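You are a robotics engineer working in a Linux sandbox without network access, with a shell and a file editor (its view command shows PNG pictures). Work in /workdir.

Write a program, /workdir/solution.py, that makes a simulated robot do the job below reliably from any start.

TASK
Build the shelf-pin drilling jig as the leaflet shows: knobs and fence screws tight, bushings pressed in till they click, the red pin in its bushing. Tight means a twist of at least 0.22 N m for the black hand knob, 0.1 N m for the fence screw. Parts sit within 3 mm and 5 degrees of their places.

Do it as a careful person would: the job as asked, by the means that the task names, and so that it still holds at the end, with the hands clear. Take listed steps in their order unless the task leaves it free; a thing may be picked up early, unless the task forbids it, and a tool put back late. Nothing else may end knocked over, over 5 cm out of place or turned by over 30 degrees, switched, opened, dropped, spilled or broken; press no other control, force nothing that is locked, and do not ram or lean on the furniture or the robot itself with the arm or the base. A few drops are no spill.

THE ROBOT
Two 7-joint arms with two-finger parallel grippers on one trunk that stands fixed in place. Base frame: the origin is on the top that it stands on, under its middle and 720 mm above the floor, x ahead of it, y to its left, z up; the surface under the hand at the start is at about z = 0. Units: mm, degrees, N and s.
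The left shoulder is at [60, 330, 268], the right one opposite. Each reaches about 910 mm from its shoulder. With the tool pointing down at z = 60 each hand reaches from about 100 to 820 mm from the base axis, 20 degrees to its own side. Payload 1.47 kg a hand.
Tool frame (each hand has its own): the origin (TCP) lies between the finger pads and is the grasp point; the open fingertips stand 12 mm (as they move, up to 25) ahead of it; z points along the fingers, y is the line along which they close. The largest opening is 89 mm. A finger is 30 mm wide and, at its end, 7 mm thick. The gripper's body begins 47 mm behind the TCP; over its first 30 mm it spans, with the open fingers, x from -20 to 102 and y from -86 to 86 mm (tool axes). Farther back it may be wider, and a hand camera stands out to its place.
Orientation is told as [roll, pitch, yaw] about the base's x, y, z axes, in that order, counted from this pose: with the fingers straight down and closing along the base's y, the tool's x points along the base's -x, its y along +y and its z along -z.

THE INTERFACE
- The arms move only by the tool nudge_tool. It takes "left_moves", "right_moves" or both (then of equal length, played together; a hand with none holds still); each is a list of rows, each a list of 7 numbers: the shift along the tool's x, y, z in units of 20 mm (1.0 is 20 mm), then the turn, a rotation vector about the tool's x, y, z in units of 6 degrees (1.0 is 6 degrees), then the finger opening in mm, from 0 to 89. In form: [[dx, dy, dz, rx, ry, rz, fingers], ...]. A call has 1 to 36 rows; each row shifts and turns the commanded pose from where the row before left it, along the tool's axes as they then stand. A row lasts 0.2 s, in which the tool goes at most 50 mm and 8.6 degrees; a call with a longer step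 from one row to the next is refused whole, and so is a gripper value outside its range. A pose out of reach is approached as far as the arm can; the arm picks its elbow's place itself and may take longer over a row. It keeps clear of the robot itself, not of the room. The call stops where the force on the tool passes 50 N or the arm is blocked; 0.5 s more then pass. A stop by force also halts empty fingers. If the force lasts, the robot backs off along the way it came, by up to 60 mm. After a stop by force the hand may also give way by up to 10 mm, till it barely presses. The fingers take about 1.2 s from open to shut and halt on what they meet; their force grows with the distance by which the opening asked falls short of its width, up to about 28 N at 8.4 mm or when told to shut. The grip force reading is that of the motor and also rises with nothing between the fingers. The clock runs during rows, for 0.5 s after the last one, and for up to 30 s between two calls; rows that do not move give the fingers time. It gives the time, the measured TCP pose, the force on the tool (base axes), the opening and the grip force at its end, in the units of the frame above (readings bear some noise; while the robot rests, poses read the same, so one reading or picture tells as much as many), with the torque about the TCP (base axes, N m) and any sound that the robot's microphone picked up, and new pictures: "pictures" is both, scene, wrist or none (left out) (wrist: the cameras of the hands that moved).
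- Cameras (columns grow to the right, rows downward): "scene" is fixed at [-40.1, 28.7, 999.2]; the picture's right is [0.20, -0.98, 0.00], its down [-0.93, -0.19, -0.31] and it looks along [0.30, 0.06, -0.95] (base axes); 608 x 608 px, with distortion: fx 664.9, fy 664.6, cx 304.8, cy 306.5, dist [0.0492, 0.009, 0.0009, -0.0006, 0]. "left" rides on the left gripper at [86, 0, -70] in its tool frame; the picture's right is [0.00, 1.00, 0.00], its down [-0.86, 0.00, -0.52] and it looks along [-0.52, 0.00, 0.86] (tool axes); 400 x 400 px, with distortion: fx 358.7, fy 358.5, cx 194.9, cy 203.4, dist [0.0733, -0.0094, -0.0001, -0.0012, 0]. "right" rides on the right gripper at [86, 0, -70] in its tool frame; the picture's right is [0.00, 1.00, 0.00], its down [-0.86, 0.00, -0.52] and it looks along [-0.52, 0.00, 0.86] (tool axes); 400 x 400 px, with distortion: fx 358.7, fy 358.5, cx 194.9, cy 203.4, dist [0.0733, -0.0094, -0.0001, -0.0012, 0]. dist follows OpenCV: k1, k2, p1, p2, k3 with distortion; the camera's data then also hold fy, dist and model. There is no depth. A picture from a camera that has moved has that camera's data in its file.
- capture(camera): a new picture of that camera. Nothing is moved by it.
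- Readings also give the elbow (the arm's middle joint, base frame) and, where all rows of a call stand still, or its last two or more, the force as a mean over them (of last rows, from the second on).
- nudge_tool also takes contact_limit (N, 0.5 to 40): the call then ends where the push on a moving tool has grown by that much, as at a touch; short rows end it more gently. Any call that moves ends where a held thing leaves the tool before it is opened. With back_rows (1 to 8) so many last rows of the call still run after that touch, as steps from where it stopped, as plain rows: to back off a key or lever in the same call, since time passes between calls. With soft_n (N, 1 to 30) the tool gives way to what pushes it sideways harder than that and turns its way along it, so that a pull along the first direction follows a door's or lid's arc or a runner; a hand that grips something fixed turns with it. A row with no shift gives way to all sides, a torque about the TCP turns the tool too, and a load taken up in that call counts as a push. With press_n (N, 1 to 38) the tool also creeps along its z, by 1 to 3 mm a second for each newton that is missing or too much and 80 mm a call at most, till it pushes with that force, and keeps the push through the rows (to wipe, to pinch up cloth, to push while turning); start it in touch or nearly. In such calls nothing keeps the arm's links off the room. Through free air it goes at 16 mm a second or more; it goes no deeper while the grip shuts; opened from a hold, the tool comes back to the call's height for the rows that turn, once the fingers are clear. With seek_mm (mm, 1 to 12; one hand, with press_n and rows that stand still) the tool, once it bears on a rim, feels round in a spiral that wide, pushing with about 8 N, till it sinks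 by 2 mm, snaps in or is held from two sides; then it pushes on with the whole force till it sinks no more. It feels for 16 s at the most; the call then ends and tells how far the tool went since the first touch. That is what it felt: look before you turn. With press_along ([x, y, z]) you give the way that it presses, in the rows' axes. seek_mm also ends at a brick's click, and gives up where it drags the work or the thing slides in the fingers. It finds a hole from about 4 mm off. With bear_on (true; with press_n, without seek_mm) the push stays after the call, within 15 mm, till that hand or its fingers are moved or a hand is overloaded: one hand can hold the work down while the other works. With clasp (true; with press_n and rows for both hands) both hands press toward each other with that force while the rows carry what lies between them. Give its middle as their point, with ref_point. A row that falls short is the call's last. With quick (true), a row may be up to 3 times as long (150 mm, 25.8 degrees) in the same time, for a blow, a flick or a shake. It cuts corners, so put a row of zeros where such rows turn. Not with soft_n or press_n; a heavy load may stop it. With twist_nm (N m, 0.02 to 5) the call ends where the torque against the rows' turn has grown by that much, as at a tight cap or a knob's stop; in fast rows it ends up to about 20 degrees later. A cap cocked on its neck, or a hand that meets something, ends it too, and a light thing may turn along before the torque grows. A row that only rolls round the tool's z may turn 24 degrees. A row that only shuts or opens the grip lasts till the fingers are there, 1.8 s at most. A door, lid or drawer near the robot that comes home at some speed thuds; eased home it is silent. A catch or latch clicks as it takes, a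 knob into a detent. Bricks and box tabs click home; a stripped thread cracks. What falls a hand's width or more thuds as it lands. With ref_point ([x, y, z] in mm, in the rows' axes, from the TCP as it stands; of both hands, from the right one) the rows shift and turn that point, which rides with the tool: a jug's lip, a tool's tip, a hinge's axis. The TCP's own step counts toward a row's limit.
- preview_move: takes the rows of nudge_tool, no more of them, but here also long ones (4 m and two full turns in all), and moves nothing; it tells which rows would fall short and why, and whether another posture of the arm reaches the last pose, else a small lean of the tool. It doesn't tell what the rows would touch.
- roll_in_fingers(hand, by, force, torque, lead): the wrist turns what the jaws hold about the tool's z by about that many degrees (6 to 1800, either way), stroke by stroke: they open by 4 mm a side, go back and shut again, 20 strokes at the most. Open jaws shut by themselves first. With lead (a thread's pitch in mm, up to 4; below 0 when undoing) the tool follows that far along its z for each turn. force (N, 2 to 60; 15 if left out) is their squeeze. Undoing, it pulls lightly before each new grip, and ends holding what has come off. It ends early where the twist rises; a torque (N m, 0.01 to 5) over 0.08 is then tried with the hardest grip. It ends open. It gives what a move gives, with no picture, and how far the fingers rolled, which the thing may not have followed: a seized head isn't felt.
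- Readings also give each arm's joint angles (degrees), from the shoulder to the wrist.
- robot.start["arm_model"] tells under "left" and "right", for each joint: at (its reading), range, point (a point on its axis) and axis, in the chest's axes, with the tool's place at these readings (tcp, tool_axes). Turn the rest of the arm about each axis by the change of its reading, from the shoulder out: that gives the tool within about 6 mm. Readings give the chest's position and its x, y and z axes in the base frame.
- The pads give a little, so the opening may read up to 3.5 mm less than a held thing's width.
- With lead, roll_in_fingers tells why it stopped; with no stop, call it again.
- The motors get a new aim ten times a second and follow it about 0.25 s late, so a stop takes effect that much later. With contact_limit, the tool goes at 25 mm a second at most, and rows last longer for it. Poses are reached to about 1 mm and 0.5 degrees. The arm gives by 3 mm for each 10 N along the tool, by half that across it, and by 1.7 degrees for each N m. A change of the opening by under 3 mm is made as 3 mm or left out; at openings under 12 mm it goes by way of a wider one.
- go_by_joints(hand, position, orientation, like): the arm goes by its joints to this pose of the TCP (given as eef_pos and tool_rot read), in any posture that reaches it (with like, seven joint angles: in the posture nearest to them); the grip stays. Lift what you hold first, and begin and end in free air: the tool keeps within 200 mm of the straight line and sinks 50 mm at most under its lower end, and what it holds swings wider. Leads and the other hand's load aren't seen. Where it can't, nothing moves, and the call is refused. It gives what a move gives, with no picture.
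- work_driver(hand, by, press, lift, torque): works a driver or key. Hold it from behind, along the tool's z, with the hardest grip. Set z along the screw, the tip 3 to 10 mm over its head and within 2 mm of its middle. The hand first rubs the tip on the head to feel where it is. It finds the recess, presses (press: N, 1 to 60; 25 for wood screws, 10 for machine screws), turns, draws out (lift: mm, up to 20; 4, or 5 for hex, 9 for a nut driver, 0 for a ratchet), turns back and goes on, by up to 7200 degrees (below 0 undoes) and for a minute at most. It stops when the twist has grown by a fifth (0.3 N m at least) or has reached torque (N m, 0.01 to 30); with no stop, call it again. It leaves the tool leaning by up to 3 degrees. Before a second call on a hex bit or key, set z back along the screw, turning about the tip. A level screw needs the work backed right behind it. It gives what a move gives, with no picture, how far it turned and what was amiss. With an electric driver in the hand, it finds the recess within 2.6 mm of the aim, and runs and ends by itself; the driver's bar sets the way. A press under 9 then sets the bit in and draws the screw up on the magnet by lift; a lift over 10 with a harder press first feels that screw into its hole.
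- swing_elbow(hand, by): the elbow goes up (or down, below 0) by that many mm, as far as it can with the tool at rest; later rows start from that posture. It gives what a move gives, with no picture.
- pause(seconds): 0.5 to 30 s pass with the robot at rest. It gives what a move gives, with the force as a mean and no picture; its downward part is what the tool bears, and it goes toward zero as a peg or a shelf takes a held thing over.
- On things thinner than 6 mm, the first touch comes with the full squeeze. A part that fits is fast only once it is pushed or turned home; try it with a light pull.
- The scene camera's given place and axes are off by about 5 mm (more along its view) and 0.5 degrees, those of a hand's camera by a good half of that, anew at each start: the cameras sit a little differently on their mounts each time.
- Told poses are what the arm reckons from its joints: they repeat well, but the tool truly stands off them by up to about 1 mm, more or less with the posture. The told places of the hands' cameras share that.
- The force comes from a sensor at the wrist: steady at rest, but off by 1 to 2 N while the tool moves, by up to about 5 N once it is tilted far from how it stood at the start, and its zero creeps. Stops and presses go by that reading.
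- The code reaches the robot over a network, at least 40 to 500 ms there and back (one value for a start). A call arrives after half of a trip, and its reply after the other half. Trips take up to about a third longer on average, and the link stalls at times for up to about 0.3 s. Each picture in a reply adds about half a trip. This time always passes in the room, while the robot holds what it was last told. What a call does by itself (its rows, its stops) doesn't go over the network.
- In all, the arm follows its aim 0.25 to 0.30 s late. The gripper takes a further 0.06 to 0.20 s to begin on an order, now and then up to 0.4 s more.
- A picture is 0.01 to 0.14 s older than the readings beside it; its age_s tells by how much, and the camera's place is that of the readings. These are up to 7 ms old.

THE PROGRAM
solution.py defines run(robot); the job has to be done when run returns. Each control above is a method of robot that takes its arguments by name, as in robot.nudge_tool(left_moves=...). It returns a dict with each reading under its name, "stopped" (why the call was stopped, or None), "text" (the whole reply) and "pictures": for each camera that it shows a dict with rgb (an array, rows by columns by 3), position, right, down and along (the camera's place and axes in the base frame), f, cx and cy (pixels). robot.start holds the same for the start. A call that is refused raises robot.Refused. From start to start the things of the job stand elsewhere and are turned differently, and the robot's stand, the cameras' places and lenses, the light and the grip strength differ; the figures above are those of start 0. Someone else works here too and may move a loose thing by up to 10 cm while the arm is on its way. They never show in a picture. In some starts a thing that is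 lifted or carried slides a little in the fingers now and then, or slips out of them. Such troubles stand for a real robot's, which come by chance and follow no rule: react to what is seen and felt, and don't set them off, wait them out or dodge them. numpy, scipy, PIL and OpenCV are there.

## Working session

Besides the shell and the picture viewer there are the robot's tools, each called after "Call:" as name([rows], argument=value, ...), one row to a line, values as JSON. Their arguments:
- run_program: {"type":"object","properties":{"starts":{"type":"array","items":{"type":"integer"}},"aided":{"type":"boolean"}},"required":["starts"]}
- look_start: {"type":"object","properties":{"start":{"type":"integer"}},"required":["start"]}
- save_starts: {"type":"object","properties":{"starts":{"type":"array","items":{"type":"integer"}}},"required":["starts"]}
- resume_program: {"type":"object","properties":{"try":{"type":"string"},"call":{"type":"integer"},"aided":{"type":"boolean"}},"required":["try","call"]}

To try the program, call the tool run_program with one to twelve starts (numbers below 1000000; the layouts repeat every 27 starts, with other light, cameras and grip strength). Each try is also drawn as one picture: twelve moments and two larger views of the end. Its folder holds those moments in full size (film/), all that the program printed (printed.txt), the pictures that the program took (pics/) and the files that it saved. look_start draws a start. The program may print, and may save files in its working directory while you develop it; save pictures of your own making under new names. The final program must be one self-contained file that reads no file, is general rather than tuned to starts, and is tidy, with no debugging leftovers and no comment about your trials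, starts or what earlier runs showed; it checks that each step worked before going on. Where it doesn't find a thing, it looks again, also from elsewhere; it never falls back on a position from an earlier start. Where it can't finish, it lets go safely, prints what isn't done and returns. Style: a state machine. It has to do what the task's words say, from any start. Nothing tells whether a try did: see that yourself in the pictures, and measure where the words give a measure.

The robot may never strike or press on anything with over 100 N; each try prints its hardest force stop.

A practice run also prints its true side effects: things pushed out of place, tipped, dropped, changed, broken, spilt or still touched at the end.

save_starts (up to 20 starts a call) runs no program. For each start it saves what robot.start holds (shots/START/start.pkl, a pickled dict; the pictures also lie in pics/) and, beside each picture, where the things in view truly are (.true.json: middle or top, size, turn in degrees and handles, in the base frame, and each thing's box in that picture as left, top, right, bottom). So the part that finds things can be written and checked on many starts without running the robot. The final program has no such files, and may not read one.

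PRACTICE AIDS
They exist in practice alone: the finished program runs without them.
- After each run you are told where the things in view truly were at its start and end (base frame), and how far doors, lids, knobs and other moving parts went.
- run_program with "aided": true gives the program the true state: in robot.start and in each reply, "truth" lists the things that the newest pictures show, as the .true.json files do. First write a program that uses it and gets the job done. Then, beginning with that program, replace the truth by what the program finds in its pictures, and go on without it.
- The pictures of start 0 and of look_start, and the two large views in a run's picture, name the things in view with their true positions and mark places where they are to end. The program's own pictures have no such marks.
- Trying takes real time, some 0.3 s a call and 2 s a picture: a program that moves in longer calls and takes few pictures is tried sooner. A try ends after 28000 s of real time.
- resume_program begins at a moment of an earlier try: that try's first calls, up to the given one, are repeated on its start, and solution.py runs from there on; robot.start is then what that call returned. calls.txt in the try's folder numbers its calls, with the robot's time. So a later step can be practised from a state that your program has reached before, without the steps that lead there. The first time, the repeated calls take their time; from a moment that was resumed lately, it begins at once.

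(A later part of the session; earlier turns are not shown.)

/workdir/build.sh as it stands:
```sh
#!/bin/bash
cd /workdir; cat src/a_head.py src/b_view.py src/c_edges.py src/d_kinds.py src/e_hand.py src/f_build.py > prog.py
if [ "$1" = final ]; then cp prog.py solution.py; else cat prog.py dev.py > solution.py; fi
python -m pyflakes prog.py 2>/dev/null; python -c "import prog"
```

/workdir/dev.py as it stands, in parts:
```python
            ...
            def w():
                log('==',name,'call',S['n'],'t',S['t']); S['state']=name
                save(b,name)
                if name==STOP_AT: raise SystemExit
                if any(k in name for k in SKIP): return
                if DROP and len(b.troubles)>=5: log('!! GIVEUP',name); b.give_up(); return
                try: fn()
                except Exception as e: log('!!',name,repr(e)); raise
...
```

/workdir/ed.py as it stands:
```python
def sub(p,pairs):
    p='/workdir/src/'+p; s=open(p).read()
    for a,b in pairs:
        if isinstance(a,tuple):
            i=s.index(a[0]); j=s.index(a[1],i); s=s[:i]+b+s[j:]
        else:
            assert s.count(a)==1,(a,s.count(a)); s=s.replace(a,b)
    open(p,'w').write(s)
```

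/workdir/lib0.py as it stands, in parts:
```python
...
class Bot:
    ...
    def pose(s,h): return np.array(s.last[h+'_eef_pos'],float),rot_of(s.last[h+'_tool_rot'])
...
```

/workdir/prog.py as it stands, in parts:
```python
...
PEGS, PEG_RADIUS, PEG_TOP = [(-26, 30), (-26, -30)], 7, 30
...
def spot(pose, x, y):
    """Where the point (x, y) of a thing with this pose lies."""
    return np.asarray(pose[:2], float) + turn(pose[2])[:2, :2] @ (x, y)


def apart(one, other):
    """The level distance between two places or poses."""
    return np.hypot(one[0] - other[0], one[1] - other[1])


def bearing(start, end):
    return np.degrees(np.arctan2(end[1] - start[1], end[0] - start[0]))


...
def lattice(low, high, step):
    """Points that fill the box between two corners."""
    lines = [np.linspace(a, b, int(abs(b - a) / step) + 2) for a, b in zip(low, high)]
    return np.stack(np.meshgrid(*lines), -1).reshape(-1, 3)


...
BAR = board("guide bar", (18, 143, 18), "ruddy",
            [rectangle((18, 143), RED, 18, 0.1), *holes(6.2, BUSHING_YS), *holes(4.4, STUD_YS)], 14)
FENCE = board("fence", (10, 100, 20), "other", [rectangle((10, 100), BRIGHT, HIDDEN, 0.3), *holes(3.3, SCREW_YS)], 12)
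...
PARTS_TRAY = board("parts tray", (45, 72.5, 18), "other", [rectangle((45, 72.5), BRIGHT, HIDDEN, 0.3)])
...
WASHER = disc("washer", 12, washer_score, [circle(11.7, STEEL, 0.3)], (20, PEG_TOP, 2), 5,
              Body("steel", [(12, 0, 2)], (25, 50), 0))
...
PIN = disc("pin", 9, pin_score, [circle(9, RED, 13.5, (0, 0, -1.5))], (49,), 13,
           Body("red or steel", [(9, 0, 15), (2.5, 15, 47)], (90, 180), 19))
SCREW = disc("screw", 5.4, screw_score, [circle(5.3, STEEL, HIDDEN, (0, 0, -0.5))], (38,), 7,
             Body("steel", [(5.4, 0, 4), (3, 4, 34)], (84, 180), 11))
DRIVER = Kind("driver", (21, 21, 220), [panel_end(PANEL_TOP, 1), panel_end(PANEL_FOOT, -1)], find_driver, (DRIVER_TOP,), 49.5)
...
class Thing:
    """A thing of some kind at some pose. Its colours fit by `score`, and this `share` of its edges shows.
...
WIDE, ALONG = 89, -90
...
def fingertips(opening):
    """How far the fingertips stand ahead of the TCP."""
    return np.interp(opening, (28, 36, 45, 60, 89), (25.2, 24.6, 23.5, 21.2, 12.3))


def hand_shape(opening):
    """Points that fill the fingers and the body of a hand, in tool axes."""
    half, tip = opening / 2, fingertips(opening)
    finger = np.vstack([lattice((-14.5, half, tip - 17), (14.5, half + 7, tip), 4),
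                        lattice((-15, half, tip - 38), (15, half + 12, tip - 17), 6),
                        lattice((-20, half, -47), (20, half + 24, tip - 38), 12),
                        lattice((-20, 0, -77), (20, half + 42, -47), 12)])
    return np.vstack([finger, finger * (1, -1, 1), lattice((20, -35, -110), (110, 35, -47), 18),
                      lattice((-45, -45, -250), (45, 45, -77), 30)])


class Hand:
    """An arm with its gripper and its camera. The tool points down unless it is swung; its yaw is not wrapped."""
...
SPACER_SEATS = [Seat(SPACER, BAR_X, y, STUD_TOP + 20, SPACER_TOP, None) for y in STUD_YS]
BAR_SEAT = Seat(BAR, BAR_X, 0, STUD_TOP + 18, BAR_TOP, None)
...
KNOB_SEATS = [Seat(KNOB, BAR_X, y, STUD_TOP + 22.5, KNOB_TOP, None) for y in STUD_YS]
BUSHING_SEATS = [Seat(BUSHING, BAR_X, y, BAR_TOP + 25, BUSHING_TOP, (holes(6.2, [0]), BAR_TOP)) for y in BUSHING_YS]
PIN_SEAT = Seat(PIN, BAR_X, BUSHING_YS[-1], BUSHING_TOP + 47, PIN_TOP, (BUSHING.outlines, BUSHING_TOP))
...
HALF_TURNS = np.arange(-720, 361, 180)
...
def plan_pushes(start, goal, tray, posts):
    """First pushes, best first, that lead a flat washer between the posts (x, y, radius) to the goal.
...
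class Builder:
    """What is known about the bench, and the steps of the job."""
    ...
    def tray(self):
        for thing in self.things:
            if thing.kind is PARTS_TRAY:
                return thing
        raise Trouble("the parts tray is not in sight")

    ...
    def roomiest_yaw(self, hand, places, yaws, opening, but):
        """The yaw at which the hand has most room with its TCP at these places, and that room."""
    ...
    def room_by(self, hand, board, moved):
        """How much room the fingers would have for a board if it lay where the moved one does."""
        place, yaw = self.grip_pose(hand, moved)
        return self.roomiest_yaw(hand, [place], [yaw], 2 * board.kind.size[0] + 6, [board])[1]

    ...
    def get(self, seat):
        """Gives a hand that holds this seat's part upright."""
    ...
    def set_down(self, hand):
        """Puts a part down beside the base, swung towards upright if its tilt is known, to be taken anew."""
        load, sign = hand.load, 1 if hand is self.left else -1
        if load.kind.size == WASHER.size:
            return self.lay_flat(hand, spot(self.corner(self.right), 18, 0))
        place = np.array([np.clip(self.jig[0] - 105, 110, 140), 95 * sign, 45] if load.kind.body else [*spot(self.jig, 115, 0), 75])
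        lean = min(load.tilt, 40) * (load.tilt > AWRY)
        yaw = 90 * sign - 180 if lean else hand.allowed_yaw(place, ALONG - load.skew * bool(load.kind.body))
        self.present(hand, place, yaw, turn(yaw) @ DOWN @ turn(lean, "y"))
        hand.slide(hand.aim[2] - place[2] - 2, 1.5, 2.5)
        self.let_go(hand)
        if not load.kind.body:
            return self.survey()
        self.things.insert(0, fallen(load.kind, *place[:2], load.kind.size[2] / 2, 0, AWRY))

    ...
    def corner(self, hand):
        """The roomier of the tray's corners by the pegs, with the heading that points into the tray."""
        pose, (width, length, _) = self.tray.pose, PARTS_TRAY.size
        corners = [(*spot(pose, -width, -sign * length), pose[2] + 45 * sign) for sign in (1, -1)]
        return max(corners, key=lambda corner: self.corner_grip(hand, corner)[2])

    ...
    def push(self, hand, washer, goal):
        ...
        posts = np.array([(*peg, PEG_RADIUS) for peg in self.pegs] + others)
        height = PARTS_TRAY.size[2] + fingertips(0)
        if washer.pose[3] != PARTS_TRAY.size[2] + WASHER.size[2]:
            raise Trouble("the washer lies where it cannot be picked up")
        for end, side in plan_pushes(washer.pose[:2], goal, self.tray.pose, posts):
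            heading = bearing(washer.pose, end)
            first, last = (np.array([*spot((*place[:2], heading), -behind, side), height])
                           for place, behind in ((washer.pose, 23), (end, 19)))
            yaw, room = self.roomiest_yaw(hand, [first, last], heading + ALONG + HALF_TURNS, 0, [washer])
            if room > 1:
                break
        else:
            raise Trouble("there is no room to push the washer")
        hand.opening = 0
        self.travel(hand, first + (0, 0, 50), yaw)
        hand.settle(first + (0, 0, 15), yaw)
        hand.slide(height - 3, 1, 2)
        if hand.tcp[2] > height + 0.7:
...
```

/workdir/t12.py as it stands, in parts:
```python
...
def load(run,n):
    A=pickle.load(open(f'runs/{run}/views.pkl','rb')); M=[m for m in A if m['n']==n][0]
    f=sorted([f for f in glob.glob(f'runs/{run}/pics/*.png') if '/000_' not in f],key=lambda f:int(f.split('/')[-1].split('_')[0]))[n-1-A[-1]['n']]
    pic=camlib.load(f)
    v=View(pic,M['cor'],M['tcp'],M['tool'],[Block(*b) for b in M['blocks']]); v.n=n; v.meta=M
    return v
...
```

```bash
cd /workdir; cat > t44.py <<'EOF'
import sys, numpy as np, prog
from prog import *
old=prog.hand_shape
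def new(opening):
    half, tip = opening / 2, fingertips(opening)
    finger = np.vstack([lattice((-14.5, half, tip - 7.5), (14.5, half + 7, tip), 4),
                        lattice((-15, half, tip - 38), (15, half + 13.5, tip - 7.5), 5),
                        lattice((-20, half, -47), (20, half + 24, tip - 38), 12),
                        lattice((-20, 0, -77), (20, half + 42, -47), 12)])
    return np.vstack([finger, finger * (1, -1, 1), lattice((20, -35, -110), (110, 35, -47), 18),
                      lattice((-45, -45, -250), (45, 45, -77), 30)])
def mk():
    b=Builder.__new__(Builder); b.jig=np.array([270,60,0,18.]); b.bench=b.jig; b.seated=[*SPACER_SEATS,BAR_SEAT]; b.leaflet=[]
    b.things=[Thing(PARTS_TRAY,(280,-195,0,18)),Thing(SCREW,(306,-145,0,38)),Thing(SCREW,(306,-195,0,38)),Thing(PIN,(306,-245,0,49)),Thing(DRIVER,(404,-201,0,226))]
    h=Hand.__new__(Hand); h.side='right'; h.load=None; b.right=h
    return b,h
def sim(p):
    b,h=mk(); w=Thing(WASHER,(*p,0,20)); b.things.append(w); corner=b.corner(h); goal=spot(corner,6,0); rooms=[]; true=[]
    for i in range(8):
        if apart(w.pose,goal)<1: return rooms,true
        others = [(*t.pose[:2], t.kind.size[0]) for t in b.things if t.is_round and t is not w]
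        posts = np.array([(*peg, PEG_RADIUS) for peg in b.pegs] + others); height=18+fingertips(0)
        for end, side in plan_pushes(w.pose[:2], goal, b.tray.pose, posts):
            heading = bearing(w.pose, end)
            first, last = (np.array([*spot((*place[:2], heading), -behind, side), height]) for place, behind in ((w.pose, 23), (end, 19)))
            yaw, room = b.roomiest_yaw(h, [first, last], heading + ALONG + HALF_TURNS, 0, [w,b.tray])
            if room > 1: break
        else: return None
        cur=prog.hand_shape; prog.hand_shape=new; true.append(round(b.roomiest_yaw(h,[first,last],[yaw],0,[w,b.tray])[1],1)); prog.hand_shape=cur
        rooms.append(round(room,1)); w.pose[:2]=end
    return None
import glob,json
pts=set()
for s in range(27):
    for f in glob.glob(f'shots/{s}/pics/*.true.json'):
        d=json.load(open(f)); d=d if isinstance(d,list) else d.get('things',d)
        for t in d:
            if 'washer' in t['name'] and t['centre'][2]<21: pts.add(tuple(np.array(t['centre'][:2])+(50*(s==4))))
for p in sorted(pts):
    out=[]
    for m in (old,new):
        prog.hand_shape=m; out.append(sim(p))
    print(np.round(p),out[0] and out[0][1],'|',out[1] and out[1][1])
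EOF
./build.sh; python t44.py
```

```text
[ 247. -185.] [np.float64(2.3), np.float64(1.9), np.float64(4.0), np.float64(6.5), np.float64(5.4)] | [np.float64(2.3), np.float64(1.9), np.float64(4.0), np.float64(6.5), np.float64(5.4)]
[ 248. -186.] [np.float64(2.2), np.float64(1.9), np.float64(4.0), np.float64(6.5), np.float64(5.4)] | [np.float64(2.2), np.float64(1.9), np.float64(4.0), np.float64(6.5), np.float64(5.4)]
[ 248. -184.] [np.float64(2.5), np.float64(5.2), np.float64(1.9), np.float64(4.0), np.float64(6.5), np.float64(5.4)] | [np.float64(2.5), np.float64(5.2), np.float64(1.9), np.float64(4.0), np.float64(6.5), np.float64(5.4)]
[ 250. -205.] [np.float64(2.3), np.float64(2.1), np.float64(4.0), np.float64(6.5), np.float64(5.4)] | [np.float64(2.3), np.float64(2.1), np.float64(4.0), np.float64(6.5), np.float64(5.4)]
[ 251. -244.] [np.float64(5.5), np.float64(2.8), np.float64(5.4)] | [np.float64(5.5), np.float64(2.8), np.float64(5.4)]
[ 259. -184.] [np.float64(3.6), np.float64(2.1), np.float64(4.0), np.float64(6.5), np.float64(5.4)] | [np.float64(3.6), np.float64(2.1), np.float64(4.0), np.float64(6.5), np.float64(5.4)]
[ 260. -143.] [np.float64(8.7), np.float64(3.5), np.float64(1.4), np.float64(4.3), np.float64(5.4)] | [np.float64(8.7), np.float64(3.5), np.float64(1.4), np.float64(4.3), np.float64(5.4)]
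[ 265. -181.] [np.float64(4.6), np.float64(3.5), np.float64(1.4), np.float64(4.3), np.float64(5.4)] | [np.float64(4.6), np.float64(3.5), np.float64(1.4), np.float64(4.3), np.float64(5.4)]
[ 267. -185.] [np.float64(4.6), np.float64(3.5), np.float64(1.4), np.float64(4.3), np.float64(5.4)] | [np.float64(4.6), np.float64(3.5), np.float64(1.4), np.float64(4.3), np.float64(5.4)]
[ 268. -183.] [np.float64(6.1), np.float64(3.5), np.float64(1.4), np.float64(4.3), np.float64(5.4)] | [np.float64(6.1), np.float64(3.5), np.float64(1.4), np.float64(4.3), np.float64(5.4)]
[ 271. -185.] [np.float64(3.2), np.float64(3.5), np.float64(1.4), np.float64(4.3), np.float64(5.4)] | [np.float64(3.2), np.float64(3.5), np.float64(1.4), np.float64(4.3), np.float64(5.4)]
[ 272. -206.] [np.float64(0.7), np.float64(1.4), np.float64(4.3), np.float64(5.4)] | [np.float64(5.6), np.float64(1.9), np.float64(4.0), np.float64(6.5), np.float64(5.4)]
[ 272. -170.] [np.float64(1.7), np.float64(1.4), np.float64(4.3), np.float64(5.4)] | [np.float64(1.7), np.float64(1.4), np.float64(4.3), np.float64(5.4)]
```

```bash
cd /workdir; python - <<'EOF'
from ed import sub
sub('e_hand.py',[("""lattice((-14.5, half, tip - 17), (14.5, half + 7, tip), 4),
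                        lattice((-15, half, tip - 38), (15, half + 12, tip - 17), 6),""","""lattice((-14.5, half, tip - 7.5), (14.5, half + 7, tip), 4),
                        lattice((-15, half, tip - 38), (15, half + 13.5, tip - 7.5), 5),""")])
sub('f_build.py',[("""        place = np.array([np.clip(self.jig[0] - 105, 110, 140), 95 * sign, 45] if load.kind.body else [*spot(self.jig, 115, 0), 75])
""","""        behind, before = (np.clip(self.jig[0] - 105, 110, 140), 95 * sign, 45), (*spot(self.jig, 100, 0), 75)
        place = np.array(behind if load.kind.body else before)
"""),
("""heading + ALONG + HALF_TURNS, 0, [washer])
            if room > 1:""","""heading + ALONG + HALF_TURNS, 0, [washer, self.tray])
            if room > 0.5:""")])
EOF
./build.sh; cat drop.txt; cat > t45.py <<'EOF'
import numpy as np, prog
from prog import *
b=Builder.__new__(Builder); b.jig=np.array([270,60,0,18.]); b.bench=b.jig; b.leaflet=[]
b.seated=[*SPACER_SEATS,BAR_SEAT,*KNOB_SEATS,*BUSHING_SEATS,PIN_SEAT]
h=Hand.__new__(Hand); h.side='left'; h.load=None
for pose in [(295,60,0,34),(295,60,0,38),(297,60,0,38),(300,60,0,38),(370,60,0,20),(345,60,0,20),(350,60,0,20),(355,60,0,20)]:
    f=Thing(FENCE,pose); b.things=[f]; print(pose,b.room_by(h,f,f))
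b.seated=[*SPACER_SEATS]
for bx,fx in [(372,429),(385,440),(385,429),(370,429),(360,429)]:
    bar=Thing(BAR,(bx,60,0,18)); b.things=[bar,Thing(FENCE,(fx,60,0,20))]; print(bx,fx,b.room_by(h,bar,bar))
EOF
python t45.py
python - <<'EOF'
import json,glob
for s in range(27):
    d={}
    for f in glob.glob(f'/workdir/shots/{s}/pics/*.true.json'):
        j=json.load(open(f)); j=j if isinstance(j,list) else j.get('things',j)
        for t in j:
            if t['name'] in('guide bar','jig fence','jig base'): d[t['name']]=(t['centre'][:2],t.get('yaw'))
    print(s,d)
EOF
```

```text
DROP={'spacer':1,'knob':1,'bushing':0.6,'pin':1,'fence':1,'screw':1}; SKIP=('washer','tighten','drive')
(295, 60, 0, 34) 2.2598076211353337
(295, 60, 0, 38) 2.2598076211353337
(297, 60, 0, 38) 3.9918584287042087
(300, 60, 0, 38) 6.589934640057525
(370, 60, 0, 20) 9
(345, 60, 0, 20) -2.4999999999999964
(350, 60, 0, 20) -1.5
(355, 60, 0, 20) 3.5
372 429 9
385 440 9
385 429 -0.5
370 429 9
360 429 0.5
0 {'jig base': ([270.0, 60.0], -90.0), 'guide bar': ([373.0, 77.0], -91.0), 'jig fence': ([446.0, 43.0], -82.0)}
1 {'jig base': ([270.0, 60.0], -90.0), 'guide bar': ([371.0, 44.0], -94.0), 'jig fence': ([439.0, 34.0], -94.0)}
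2 {'jig base': ([270.0, 60.0], -90.0), 'guide bar': ([371.0, 55.0], -89.0), 'jig fence': ([445.0, 31.0], -96.0)}
3 {'jig base': ([270.0, 60.0], -90.0), 'guide bar': ([374.0, 69.0], -91.0), 'jig fence': ([440.0, 74.0], -89.0)}
4 {'jig base': ([220.0, 10.0], -90.0), 'guide bar': ([332.0, -21.0], -95.0), 'jig fence': ([397.0, 8.0], -86.0)}
5 {'jig base': ([270.0, 60.0], -90.0), 'guide bar': ([380.0, 44.0], -95.0), 'jig fence': ([443.0, 30.0], -90.0)}
6 {'jig base': ([270.0, 60.0], -90.0), 'guide bar': ([381.0, 76.0], -96.0), 'jig fence': ([456.0, 13.0], -92.0)}
7 {'jig base': ([270.0, 60.0], -90.0), 'guide bar': ([374.0, 84.0], -91.0), 'jig fence': ([436.0, 5.0], -81.0)}
8 {'jig base': ([270.0, 60.0], -90.0), 'guide bar': ([385.0, 32.0], -90.0), 'jig fence': ([440.0, 55.0], -91.0)}
9 {'jig base': ([270.0, 60.0], -90.0), 'guide bar': ([383.0, 44.0], -95.0), 'jig fence': ([446.0, 93.0], -91.0)}
10 {'jig base': ([270.0, 60.0], -90.0), 'guide bar': ([365.0, 46.0], -90.0), 'jig fence': ([426.0, 55.0], -87.0)}
11 {'jig base': ([270.0, 60.0], -90.0), 'guide bar': ([384.0, 47.0], -91.0), 'jig fence': ([440.0, 77.0], -92.0)}
12 {'jig base': ([270.0, 60.0], -90.0), 'guide bar': ([367.0, 69.0], -89.0), 'jig fence': ([429.0, 81.0], -85.0)}
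13 {'jig base': ([270.0, 60.0], -90.0), 'guide bar': ([372.0, 91.0], -93.0), 'jig fence': ([439.0, 29.0], -87.0)}
14 {'jig base': ([270.0, 60.0], -90.0), 'guide bar': ([378.0, 57.0], -95.0), 'jig fence': ([455.0, 54.0], -95.0)}
15 {'jig base': ([270.0, 60.0], -90.0), 'guide bar': ([379.0, 64.0], -85.0), 'jig fence': ([436.0, 87.0], -90.0)}
16 {'jig base': ([270.0, 60.0], -90.0), 'guide bar': ([368.0, 70.0], -92.0), 'jig fence': ([430.0, 29.0], -88.0)}
17 {'jig base': ([270.0, 60.0], -90.0), 'guide bar': ([366.0, 76.0], -89.0), 'jig fence': ([425.0, 119.0], -98.0)}
18 {'jig base': ([270.0, 60.0], -90.0), 'guide bar': ([374.0, 89.0], -92.0), 'jig fence': ([464.0, 99.0], -95.0)}
19 {'jig base': ([270.0, 60.0], -90.0), 'guide bar': ([385.0, 40.0], -91.0), 'jig fence': ([443.0, -9.0], -90.0)}
20 {'jig base': ([270.0, 60.0], -90.0), 'guide bar': ([383.0, 57.0], -91.0), 'jig fence': ([445.0, 91.0], -95.0)}
21 {'jig base': ([270.0, 60.0], -90.0), 'guide bar': ([372.0, 86.0], -93.0), 'jig fence': ([443.0, 52.0], -89.0)}
22 {'jig base': ([270.0, 60.0], -90.0), 'guide bar': ([379.0, 58.0], -89.0), 'jig fence': ([435.0, 94.0], -94.0)}
23 {'jig base': ([270.0, 60.0], -90.0), 'guide bar': ([385.0, 69.0], -89.0), 'jig fence': ([440.0, 55.0], -91.0)}
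24 {'jig base': ([270.0, 60.0], -90.0), 'guide bar': ([385.0, 39.0], -93.0), 'jig fence': ([443.0, 67.0], -93.0)}
25 {'jig base': ([270.0, 60.0], -90.0), 'guide bar': ([375.0, 93.0], -91.0), 'jig fence': ([429.0, 37.0], -87.0)}
26 {'jig base': ([270.0, 60.0], -90.0), 'guide bar': ([380.0, 47.0], -92.0), 'jig fence': ([429.0, 83.0], -89.0)}
```

```bash
cd /workdir; ./build.sh; echo "DROP={'spacer':1,'knob':0.7,'bushing':0.4,'pin':1,'screw':0.6}; SKIP=('washer','tighten','drive')" >> solution.py
```

```text
(no output)
```

Call:
run_program(starts=[300,307,314], aided=true)

```text
start 300: the program ran to its end; ended at 2136 s after 1088 calls; force stops 0; side effects: none; picture: runs/068_start300/film.png
truly, at the start (base frame, mm): jig base middle [270.0, 60.0, 37.0], turned -90.0 degrees; guide bar middle [374.0, 69.0, 9.0], turned -91.0 degrees; jig fence middle [440.0, 74.0, 10.0], turned -89.0 degrees; jig spacer middle [424.0, 213.0, 10.0], turned -83.0 degrees; fender washer middle [269.0, -166.0, 25.0], turned -85.0 degrees; jig spacer middle [354.0, 388.0, 10.0], turned -85.0 degrees; fender washer middle [269.0, -220.0, 24.0], turned -87.0 degrees; index pin middle [306.0, -245.0, 26.0], turned -90.0 degrees; drill bushing middle [254.0, 365.0, 21.0], turned -90.0 degrees; drill bushing middle [254.0, 315.0, 21.0], turned -90.0 degrees; drill bushing middle [254.0, 265.0, 21.0], turned -90.0 degrees; drill bushing middle [306.0, 365.0, 21.0], turned -90.0 degrees; drill bushing middle [306.0, 315.0, 21.0], turned -90.0 degrees; drill bushing middle [306.0, 265.0, 21.0], turned -90.0 degrees; black hand knob middle [405.0, 279.0, 11.0], turned -81.0 degrees; fence screw middle [306.0, -145.0, 21.0], turned -90.0 degrees
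truly, at the end (base frame, mm): jig base middle [264.0, 69.0, 37.0], turned -89.0 degrees; guide bar middle [242.0, 69.0, 47.0], turned -89.0 degrees; jig fence middle [289.0, 70.0, 24.0], turned -89.0 degrees; jig spacer middle [239.0, 194.0, 28.0], turned -85.0 degrees; index pin middle [240.0, 149.0, 59.0], turned 25.0 degrees; drill bushing middle [242.0, 85.0, 53.0], turned -88.0 degrees; drill bushing middle [241.0, 149.0, 53.0], turned 24.0 degrees; drill bushing middle [242.0, 53.0, 53.0], turned -89.0 degrees; drill bushing middle [241.0, 117.0, 53.0], turned -90.0 degrees; black hand knob middle [239.0, 194.0, 76.0], turned -107.0 degrees; fence screw middle [288.0, 140.0, 27.0], turned -88.0 degrees; pressure bar middle [283.0, 520.0, 15.0], turned -90.0 degrees; maple strip middle [280.0, 570.0, 16.0], turned -91.0 degrees; padauk strip middle [286.0, 618.0, 16.0], turned -91.0 degrees; walnut strip middle [283.0, 663.0, 16.0], turned -91.0 degrees; chest side middle [114.0, -661.0, 70.0], turned -90.0 degrees
fit spacer 1: the spacer has slipped from the fingers
fit spacer 1: the spacer has slipped from the fingers
fit spacer 2: the spacer has slipped from the fingers
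fit guide bar 1: the guide bar has slipped from the fingers
start knob 2: the knob has slipped from the fingers
press in bushing 4: the bushing has slipped from the fingers
fit pin 1: the pin has slipped from the fingers
set screw 1: the screw has slipped from the fingers
set screw 2: no screw is in sight
set screw 2: the screw has slipped from the fingers
set screw 2: the screw is not where it was
set screw 2: the fingers missed the screw
set screw 2: no screw is in sight
The jig is built.
calls 1088 t 2136.1 cpu 217

start 307: the program ran to its end; ended at 1235 s after 582 calls; force stops 1, the hardest at 50 N; side effects: none; picture: runs/068_start307/film.png
truly, at the start (base frame, mm): jig base middle [270.0, 60.0, 37.0], turned -90.0 degrees; guide bar middle [365.0, 46.0, 9.0], turned -90.0 degrees; jig fence middle [426.0, 55.0, 10.0], turned -87.0 degrees; jig spacer middle [373.0, 293.0, 10.0], turned -114.0 degrees; fender washer middle [254.0, -165.0, 29.0], turned -90.0 degrees; jig spacer middle [348.0, 356.0, 10.0], turned -70.0 degrees; fender washer middle [252.0, -208.0, 24.0], turned -99.0 degrees; index pin middle [306.0, -245.0, 26.0], turned -90.0 degrees; drill bushing middle [254.0, 365.0, 21.0], turned -90.0 degrees; drill bushing middle [254.0, 315.0, 21.0], turned -90.0 degrees; drill bushing middle [254.0, 265.0, 21.0], turned -90.0 degrees; drill bushing middle [306.0, 365.0, 21.0], turned -90.0 degrees; drill bushing middle [306.0, 315.0, 21.0], turned -90.0 degrees; drill bushing middle [306.0, 265.0, 21.0], turned -90.0 degrees; black hand knob middle [430.0, 193.0, 11.0], turned -115.0 degrees; fence screw middle [306.0, -145.0, 21.0], turned -90.0 degrees
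truly, at the end (base frame, mm): jig base middle [270.0, 58.0, 37.0], turned -89.0 degrees; guide bar middle [248.0, 58.0, 47.0], turned -89.0 degrees; jig fence middle [426.0, 55.0, 10.0], turned -87.0 degrees; jig spacer middle [247.0, 183.0, 28.0], turned 15.0 degrees; fender washer middle [254.0, -165.0, 29.0], turned -90.0 degrees; fender washer middle [252.0, -208.0, 24.0], turned -99.0 degrees; index pin middle [306.0, -245.0, 26.0], turned -90.0 degrees; drill bushing middle [254.0, 365.0, 21.0], turned -90.0 degrees; drill bushing middle [254.0, 315.0, 21.0], turned -90.0 degrees; drill bushing middle [254.0, 265.0, 21.0], turned -90.0 degrees; drill bushing middle [306.0, 365.0, 21.0], turned -90.0 degrees; drill bushing middle [306.0, 315.0, 21.0], turned -90.0 degrees; drill bushing middle [306.0, 265.0, 21.0], turned -90.0 degrees; black hand knob middle [249.0, -67.0, 76.0], turned 6.0 degrees; fence screw middle [306.0, -145.0, 21.0], turned -90.0 degrees; black hand knob middle [247.0, 183.0, 76.0], turned 15.0 degrees
fit spacer 1: the spacer has slipped from the fingers
fit spacer 2: the spacer has slipped from the fingers
start knob 1: the knob has slipped from the fingers
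start knob 2: the knob has slipped from the fingers
start knob 2: the right hand did not get to its place
recover: the right hand did not get to its place
recover: the right hand did not get to its place
recover: the right hand did not get to its place
recover: the right hand did not get to its place
recover: the right hand did not get to its place
recover: the right hand did not get to its place
recover: the right hand did not get to its place
recover: the right hand did not get to its place
recover: the right hand did not get to its place
recover: the right hand did not get to its place
give up: the right hand did not get to its place
Not done: "start knob 2" and all that follows it.
calls 582 t 1234.8 cpu 65

start 314: the program ran to its end; ended at 3081 s after 1383 calls; force stops 1, the hardest at 58 N; side effects: none; picture: runs/068_start314/film.png
truly, at the start (base frame, mm): jig base middle [270.0, 60.0, 37.0], turned -90.0 degrees; guide bar middle [366.0, 76.0, 9.0], turned -89.0 degrees; jig fence middle [425.0, 119.0, 10.0], turned -98.0 degrees; jig spacer middle [369.0, 271.0, 10.0], turned -74.0 degrees; fender washer middle [252.0, -182.0, 24.0], turned -83.0 degrees; jig spacer middle [354.0, 370.0, 10.0], turned -74.0 degrees; fender washer middle [269.0, -222.0, 24.0], turned -89.0 degrees; index pin middle [306.0, -245.0, 26.0], turned -90.0 degrees; drill bushing middle [254.0, 365.0, 21.0], turned -90.0 degrees; drill bushing middle [254.0, 315.0, 21.0], turned -90.0 degrees; drill bushing middle [254.0, 265.0, 21.0], turned -90.0 degrees; drill bushing middle [306.0, 365.0, 21.0], turned -90.0 degrees; drill bushing middle [306.0, 315.0, 21.0], turned -90.0 degrees; drill bushing middle [306.0, 265.0, 21.0], turned -90.0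 degrees; black hand knob middle [465.0, 287.0, 11.0], turned -91.0 degrees; fence screw middle [306.0, -145.0, 21.0], turned -90.0 degrees
truly, at the end (base frame, mm): jig base middle [274.0, 48.0, 37.0], turned -90.0 degrees; guide bar middle [252.0, 48.0, 47.0], turned -90.0 degrees; jig fence middle [299.0, 47.0, 24.0], turned -90.0 degrees; jig spacer middle [253.0, 172.0, 28.0], turned -45.0 degrees; fender washer middle [252.0, -182.0, 24.0], turned -83.0 degrees; jig spacer middle [252.0, -77.0, 28.0], turned 8.0 degrees; fender washer middle [269.0, -222.0, 24.0], turned -89.0 degrees; index pin middle [348.0, -237.0, 24.0], turned -45.0 degrees; drill bushing middle [252.0, 32.0, 53.0], turned -90.0 degrees; drill bushing middle [252.0, 0.0, 53.0], turned -90.0 degrees; drill bushing middle [252.0, 96.0, 53.0], turned -90.0 degrees; drill bushing middle [252.0, -32.0, 53.0], turned -90.0 degrees; drill bushing middle [252.0, 64.0, 53.0], turned -90.0 degrees; drill bushing middle [281.0, 164.0, 26.0], turned -160.0 degrees; black hand knob middle [252.0, -78.0, 76.0], turned -5.0 degrees; fence screw middle [285.0, -72.0, 22.0], turned 6.0 degrees
fit spacer 1: the spacer has slipped from the fingers
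fit spacer 2: the spacer has slipped from the fingers
start knob 1: the knob has slipped from the fingers
start knob 2: the knob has slipped from the fingers
press in bushing 6: the bushing has slipped from the fingers
press in bushing 6: the left hand did not get to its place
press in bushing 6: the left hand did not get to its place
press in bushing 6: the bushing is not where it was
press in bushing 6: the fingers missed the bushing
fit pin 1: the pin has slipped from the fingers
fit pin 1: the pin is not where it was
fit pin 1: the seat of the pin is not felt
fit pin 1: the seat of the pin is not felt
fit pin 1: the seat of the pin is not felt
set screw 1: the screw has slipped from the fingers
set screw 1: the screw has slipped from the fingers
set screw 2: the fingers do not get round the screw
set screw 2: the fingers do not get round the screw
set screw 2: the fingers do not get round the screw
set screw 2: the right hand was stopped on its way
set screw 2: the screw is not where it was
The jig is built.
calls 1383 t 3080.8 cpu 337
```

```bash
cd /workdir; cat rec.sh tr.sh; grep -n "^==\|^!!" runs/068_start307/trace.txt | tail -20; awk '/^== start knob 2/{c++} c>=2' runs/068_start307/trace.txt | grep -v "^      T\|look\|fit " | cut -c1-170 | head -70
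```

```text
#!/bin/bash
# rec.sh run : summary of the recoveries
grep "^==\|^!!\|DROP\|   fallen .*\[[0-9, ]*\] \[\|hand_over.grip\|set_down.slide\|Traceback\|Error" /workdir/runs/$1/trace.txt | sed 's/ call \([0-9]*\) t.*/ c\1/; s/Trouble//; s/\] \[[-0-9. ]*\] F.* w / w /; s/J\[.*//' | awk '/^==/{if($2$3$4$5!=last)printf "\n%s", $0; else printf " |%s", $NF; last=$2$3$4$5; sub(/c[0-9]+$/,"",last); next}{printf " ;%s",$0}' | cut -c1-${W:-700}
#!/bin/bash
# tr.sh run from to [exclude] : compact trace
sed -n "/== $2/,/== ${3:-zzzz}/p" /workdir/runs/$1/trace.txt | grep -v "${4:-\.settle\|travel.move\|^   look\|^      T}" | sed 's/STOP stopped in row/STOP/; s/(.* hand): the force on the tool changed.*/touch/; s/-0.0 /0 /g; s/ 0.0 / 0 /g; s/\[0.0 /[0 /g; s/ Tz-\?0.0[012]//; s/\[-\?0\(\.[0-5]\)\? -\?0\(\.[0-5]\)\? \(-\?[0-9.]*\)\] F/y\3 F/; s/ F\[-\?0\(\.[0-9]\)\? -\?0\(\.[0-9]\)\? -\?0\(\.[0-9]\)\?\]//' | cut -c1-${W:-150}
21:== find the jig call 3 t 10.5
26:== calibrate the left hand call 5 t 14.0
44:== calibrate the right hand call 20 t 52.8
63:== survey the bench call 36 t 98.3
107:== fit spacer 1 call 68 t 154.9
125:!! fit spacer 1 Trouble('the spacer has slipped from the fingers')
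172:== fit spacer 1 call 116 t 254.8
215:== fit spacer 2 call 146 t 331.2
231:!! fit spacer 2 Trouble('the spacer has slipped from the fingers')
280:== fit spacer 2 call 192 t 415.8
383:== fit guide bar 1 call 277 t 609.8
430:== fit washer 1 call 306 t 662.7
431:== fit washer 2 call 306 t 662.7
432:== start knob 1 call 306 t 662.7
448:!! start knob 1 Trouble('the knob has slipped from the fingers')
492:== start knob 1 call 353 t 747.9
537:== start knob 2 call 385 t 832.5
573:!! start knob 2 Trouble('the knob has slipped from the fingers')
616:== start knob 2 call 449 t 980.0
717:!! start knob 2 OutOfReach('the right hand did not get to its place')
== start knob 2 call 449 t 980.0
#450 994 r travel.move [300.8 -538.9 319.7] [0.0 0.1 -90.1] F[-0.1 -0.2 0.4] Tz0.00 w 88.8 J[37 -46 -39]  
#451 996 r unwind.take_posture [301.0 -538.7 319.8] [-0.1 0.0 -90.1] F[-0.1 -0.1 0.1] Tz0.00 w 88.8 J[10 -36 -23]  
#452 1000 l travel.move [289.5 73.1 148.7] [0.1 -0.1 -65.4] F[0.4 -0.4 0.3] Tz0.01 w 44.7 J[14 34 15]  
#454 1005 l travel.move [289.1 73.1 148.6] [-0.2 -0.1 -156.2] F[0.5 -0.2 0.0] Tz0.01 w 44.7 J[29 19 8]  
#456 1009 l travel.move [289.3 73.0 148.5] [0.1 0.1 112.7] F[0.4 -0.7 -0.2] Tz0.00 w 44.7 J[44 4 2]  
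#458 1014 l travel.move [289.4 73.2 148.9] [0.0 0.0 21.9] F[0.2 -0.2 -0.2] Tz0.01 w 44.7 J[57 -8 -3]  
   find knob [131, 132, 133, 134]
   fallen knob  [292.3 73.2 33.5] head 212 tilt 90 q 0.46
   fallen knob [131, 132, 133, 134] [287.3 72.0 33.5] head 350 tilt 90 q 0.56
#460 1021 l settle.move [290.6 71.5 83.6] [0.1 0.3 169.8] F[0.3 -0.4 0.0] Tz0.01 w 36.9 J[37 12 3]  
#461 1022 l pinch.settle [290.6 71.5 84.7] [-0.1 -0.4 169.7] F[0.6 -0.2 0.1] Tz0.00 w 36.9 J[37 12 3]  
#462 1023 l pinch.settle [290.3 72.5 84.7] [0.1 0.3 169.7] F[0.5 -0.4 -0.2] Tz0.01 w 36.9 J[37 12 3]  
#463 1028 l pinch.slide [290.4 72.3 52.1] [0.1 0.2 169.7] F[0.3 -0.3 0.3] Tz0.00 w 36.9 J[36 12 1]  
#464 1029 l pinch.grip [290.8 71.9 55.2] [0.2 0.3 169.7] F[0.1 -0.8 2.3] Tz-0.01 w 29.1 J[36 12 1]  STOP stopped in row 1 (left hand): the force on the tool passed its li
#465 1031 l lift.slide [290.6 71.9 79.6] [0.1 0.3 169.7] F[0.3 -0.1 -0.8] Tz0.00 w 29.1 J[37 12 3]  
#466 1035 l travel.move [139.9 93.4 95.6] [-0.1 -0.1 90.0] F[0.5 -0.3 -0.4] Tz0.00 w 29.1 J[64 9 7]  
#467 1036 l present.swing [140.1 93.2 95.7] [-0.1 -0.1 90.0] F[0.4 -0.4 -0.4] Tz0.00 w 29.1 J[64 9 7]  
#468 1038 l present.swing [140.0 91.7 66.1] [-0.1 -0.1 90.0] F[0.2 -0.2 -0.2] Tz0.01 w 29.1 J[64 10 8]  
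#469 1043 l set_down.slide [139.9 91.6 40.9] [-0.1 -0.1 90.0] F[0.5 0.0 0.3] Tz0.01 w 29.1 J[63 11 8]  STOP stopped in row 19 (left hand): the force on the tool changed b
#470 1044 l let_go.grip [139.9 91.6 40.9] [-0.1 -0.1 90.0] F[0.3 -0.4 -0.3] Tz0.01 w 38.1 J[63 11 8]  
#471 1046 l let_go.slide [139.6 91.9 61.1] [-0.1 0.0 90.0] F[0.4 0.1 -0.4] Tz0.00 w 38.1 J[63 10 8]  
#472 1047 l let_go.slide [139.4 91.9 160.3] [-0.1 0.0 90.0] F[0.5 -0.4 0.0] Tz0.00 w 38.1 J[63 9 7]  
#473 1053 l travel.move [140.2 96.1 126.1] [-0.1 -0.2 -88.5] F[0.5 -0.2 0.1] Tz0.01 w 45.3 J[25 48 43]  
#475 1058 l travel.move [140.5 95.9 126.1] [0.1 -0.3 -179.5] F[0.5 -0.4 0.1] Tz0.00 w 45.3 J[44 30 25]  
#477 1062 l travel.move [140.5 96.2 125.7] [0.0 0.1 89.8] F[0.7 -0.5 0.0] Tz0.00 w 45.3 J[63 9 8]  
#479 1068 l travel.move [140.0 95.6 126.1] [0.1 -0.1 -1.1] F[0.2 -0.4 0.1] Tz0.00 w 45.3 J[72 -0 -0]  
   find knob [135, 136, 137, 138]
   fallen knob  [140.6 93.3 15.5] head 271 tilt 90 q 0.90
   fallen knob [135, 136, 137, 138] [140.5 93.4 15.5] head 271 tilt 90 q 0.93
#481 1078 l settle.move [140.7 111.8 68.2] [-0.1 0.1 -89.3] F[0.2 -0.8 0.1] Tz0.00 w 30.0 J[36 44 39]  
#482 1079 l pinch.settle [140.5 112.9 67.3] [0.0 0.1 -89.4] F[0.0 -0.2 -0.1] Tz0.00 w 30.0 J[38 43 38]  
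#483 1080 l pinch.settle [141.0 112.0 67.0] [-0.1 0.1 -89.3] F[0.1 -0.3 -0.4] Tz0.00 w 30.0 J[38 43 38]  
#484 1081 l pinch.settle [140.2 112.8 68.1] [-0.1 0.1 -89.4] F[0.3 -0.5 -0.2] Tz0.00 w 30.0 J[38 42 38]  
#485 1082 l pinch.settle [140.4 112.4 67.1] [0.1 -0.3 -89.4] F[0.1 -0.2 0.1] Tz0.01 w 30.0 J[38 42 38]  
#486 1087 l pinch.slide [140.3 112.1 34.9] [0.1 -0.3 -89.4] F[0.4 0.0 -0.1] Tz0.01 w 30.0 J[42 40 34]  
#487 1089 l pinch.grip [140.3 111.9 35.1] [0.1 -0.4 -89.4] F[0.3 -0.4 0.0] Tz0.01 w 16.8 J[42 40 34]  
#488 1091 l lift.slide [140.7 112.1 60.4] [0.1 -0.3 -89.4] F[0.0 -0.5 -0.1] Tz0.00 w 16.8 J[43 37 33]  
#489 1095 l travel.move [289.7 20.3 341.4] [0.2 0.0 -89.9] F[0.4 -0.1 -0.4] Tz0.00 w 16.8 J[29 20 6]  
#490 1100 l present.swing [290.0 19.9 341.5] [8.0 -89.8 -98.1] F[1.3 0.1 -2.5] Tz-0.19 w 16.8 J[57 -30 95]  
#491 1101 l present.swing [289.6 19.8 312.0] [4.5 -89.8 -94.6] F[1.2 0.2 -2.9] Tz-0.17 w 16.8 J[58 -33 97]  
#492 1106 r travel.move [289.0 0.3 412.4] [0.2 -0.2 0.2] F[0.0 -0.2 0.1] Tz0.01 w 45.3 J[47 7 2]  
#493 1107 r hand_over.swing [289.2 0.4 413.0] [-0.4 0.1 0.1] F[-0.1 -0.3 0.1] Tz0.00 w 45.3 J[47 7 1]  
#494 1109 r hand_over.swing [289.7 -0.1 370.6] [0.1 -0.1 0.1] F[-0.1 -0.3 0.2] Tz0.01 w 45.3 J[47 7 2]  
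#495 1112 r get.hand_over [289.7 -0.3 353.4] [0.1 -0.1 0.1] F[0.3 -0.2 0.3] Tz0.01 w 45.3 J[47 7 2]  
#496 1113 r hand_over.grip [289.6 0.3 353.0] [0.2 -0.2 0.2] F[-0.1 2.0 0.1] Tz0.00 w 33.9 J[47 7 2]  
#497 1115 l let_go.grip [289.4 20.4 312.2] [10.5 -89.8 -100.6] F[1.6 0.4 -2.4] Tz-0.23 w 25.5 J[58 -33 97]  
#498 1118 l stand_up.swing [289.5 190.5 311.5] [9.6 -89.8 -99.7] F[1.4 0.1 -2.3] Tz-0.21 w 25.5 J[29 -55 50]  
#499 1123 l stand_up.swing [289.8 190.0 312.0] [0.0 -0.1 -90.2] F[0.3 -0.5 -0.2] Tz0.01 w 25.5 J[15 11 8]  
#500 1124 l let_go.slide [289.9 190.2 332.2] [0.0 -0.2 -90.2] F[0.3 -0.2 -0.3] Tz0.01 w 25.5 J[14 11 8]  
#501 1125 l let_go.slide [289.9 190.1 331.9] [0.0 -0.1 -90.2] F[0.2 -0.3 -0.2] Tz0.01 w 25.5 J[14 11 8]  
#502 1128 l travel.move [300.4 540.1 321.7] [-0.2 0.3 -90.2] F[0.6 -0.4 0.1] Tz0.01 w 25.5 J[5 -33 -20]  
#503 1133 r travel.move [248.5 185.8 159.0] [-0.3 -0.2 -90.1] F[-0.1 -0.2 0.3] Tz0.00 w 33.9 J[54 18 -7]  
#505 1135 r settle.move [247.5 184.4 117.6] [0.2 0.0 -90.0] F[0.1 -0.3 0.2] Tz0.01 w 33.9 J[54 18 -9]  
#506 1136 r insert.settle [247.6 184.5 117.8] [0.2 0.0 -90.0] F[0.3 -0.4 0.3] Tz0.00 w 33.9 J[54 18 -9]  
#507 1138 r insert.settle [247.8 184.7 118.7] [-0.3 -0.1 -90.1] F[0.0 -0.1 0.2] Tz0.00 w 33.9 J[54 18 -8]  
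#508 1138 r insert.settle [246.0 184.1 118.4] [0.2 0.0 -90.0] F[0.0 -0.1 0.5] Tz0.00 w 33.9 J[54 18 -9]  
#509 1140 r insert.settle [247.6 184.3 118.5] [0.2 0.0 -90.1] F[0.0 0.0 0.2] Tz0.01 w 33.9 J[54 18 -9]  
#510 1144 r insert.slide [247.2 184.5 106.7] [0.2 0.0 -90.0] F[0.1 -0.8 0.6] Tz0.01 w 33.9 J[54 18 -10]  STOP stopped in row 18 (right hand): the force on the tool change
#511 1145 r insert.slide [246.9 184.8 111.1] [0.2 0.0 -90.0] F[0.0 -0.6 0.1] Tz0.00 w 33.9 J[54 18 -9]  
#512 1146 r settle.move [248.7 185.1 111.9] [-0.3 -0.1 -90.0] F[0.0 -0.5 0.1] Tz0.00 w 33.9 J[54 18 -9]  
#513 1148 r insert.settle [248.6 185.0 111.8] [-0.3 -0.2 -90.0] F[0.1 -0.3 0.2] Tz0.00 w 33.9 J[54 18 -9]  
#514 1150 r insert.slide [248.3 185.0 107.1] [-0.3 -0.2 -90.0] F[-0.5 -0.7 0.5] Tz0.00 w 33.9 J[54 18 -9]  STOP stopped in row 8 (right hand): the force on the tool chang
#515 1151 r insert.slide [248.6 184.9 111.3] [-0.3 -0.2 -90.0] F[-0.2 -0.2 0.2] Tz0.00 w 33.9 J[54 18 -9]  
#516 1152 r settle.move [247.1 185.5 111.3] [0.1 0.5 -89.5] F[0.0 -0.1 0.3] Tz0.00 w 33.9 J[54 18 -9]  
#517 1154 r insert.settle [247.4 185.9 111.8] [0.2 0.0 -90.0] F[0.3 -0.3 0.3] Tz0.00 w 33.9 J[54 18 -9]  
#518 1156 r insert.slide [247.6 186.3 108.2] [0.2 0.0 -90.0] F[0.2 -0.4 0.5] Tz0.01 w 33.9 J[54 18 -10]  STOP stopped in row 7 (right hand): the force on the tool changed
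#519 1157 r insert.slide [247.4 185.8 111.1] [0.2 0.0 -90.0] F[0.1 -0.2 0.1] Tz0.00 w 33.9 J[54 18 -9]  
#520 1158 r settle.move [246.2 185.6 110.9] [0.2 0.0 -90.0] F[0.2 0.1 0.4] Tz0.01 w 33.9 J[54 18 -9]  
#521 1159 r insert.settle [245.9 184.6 111.8] [-0.3 -0.2 -90.1] F[0.0 -0.3 0.3] Tz0.01 w 33.9 J[54 18 -9]  
```

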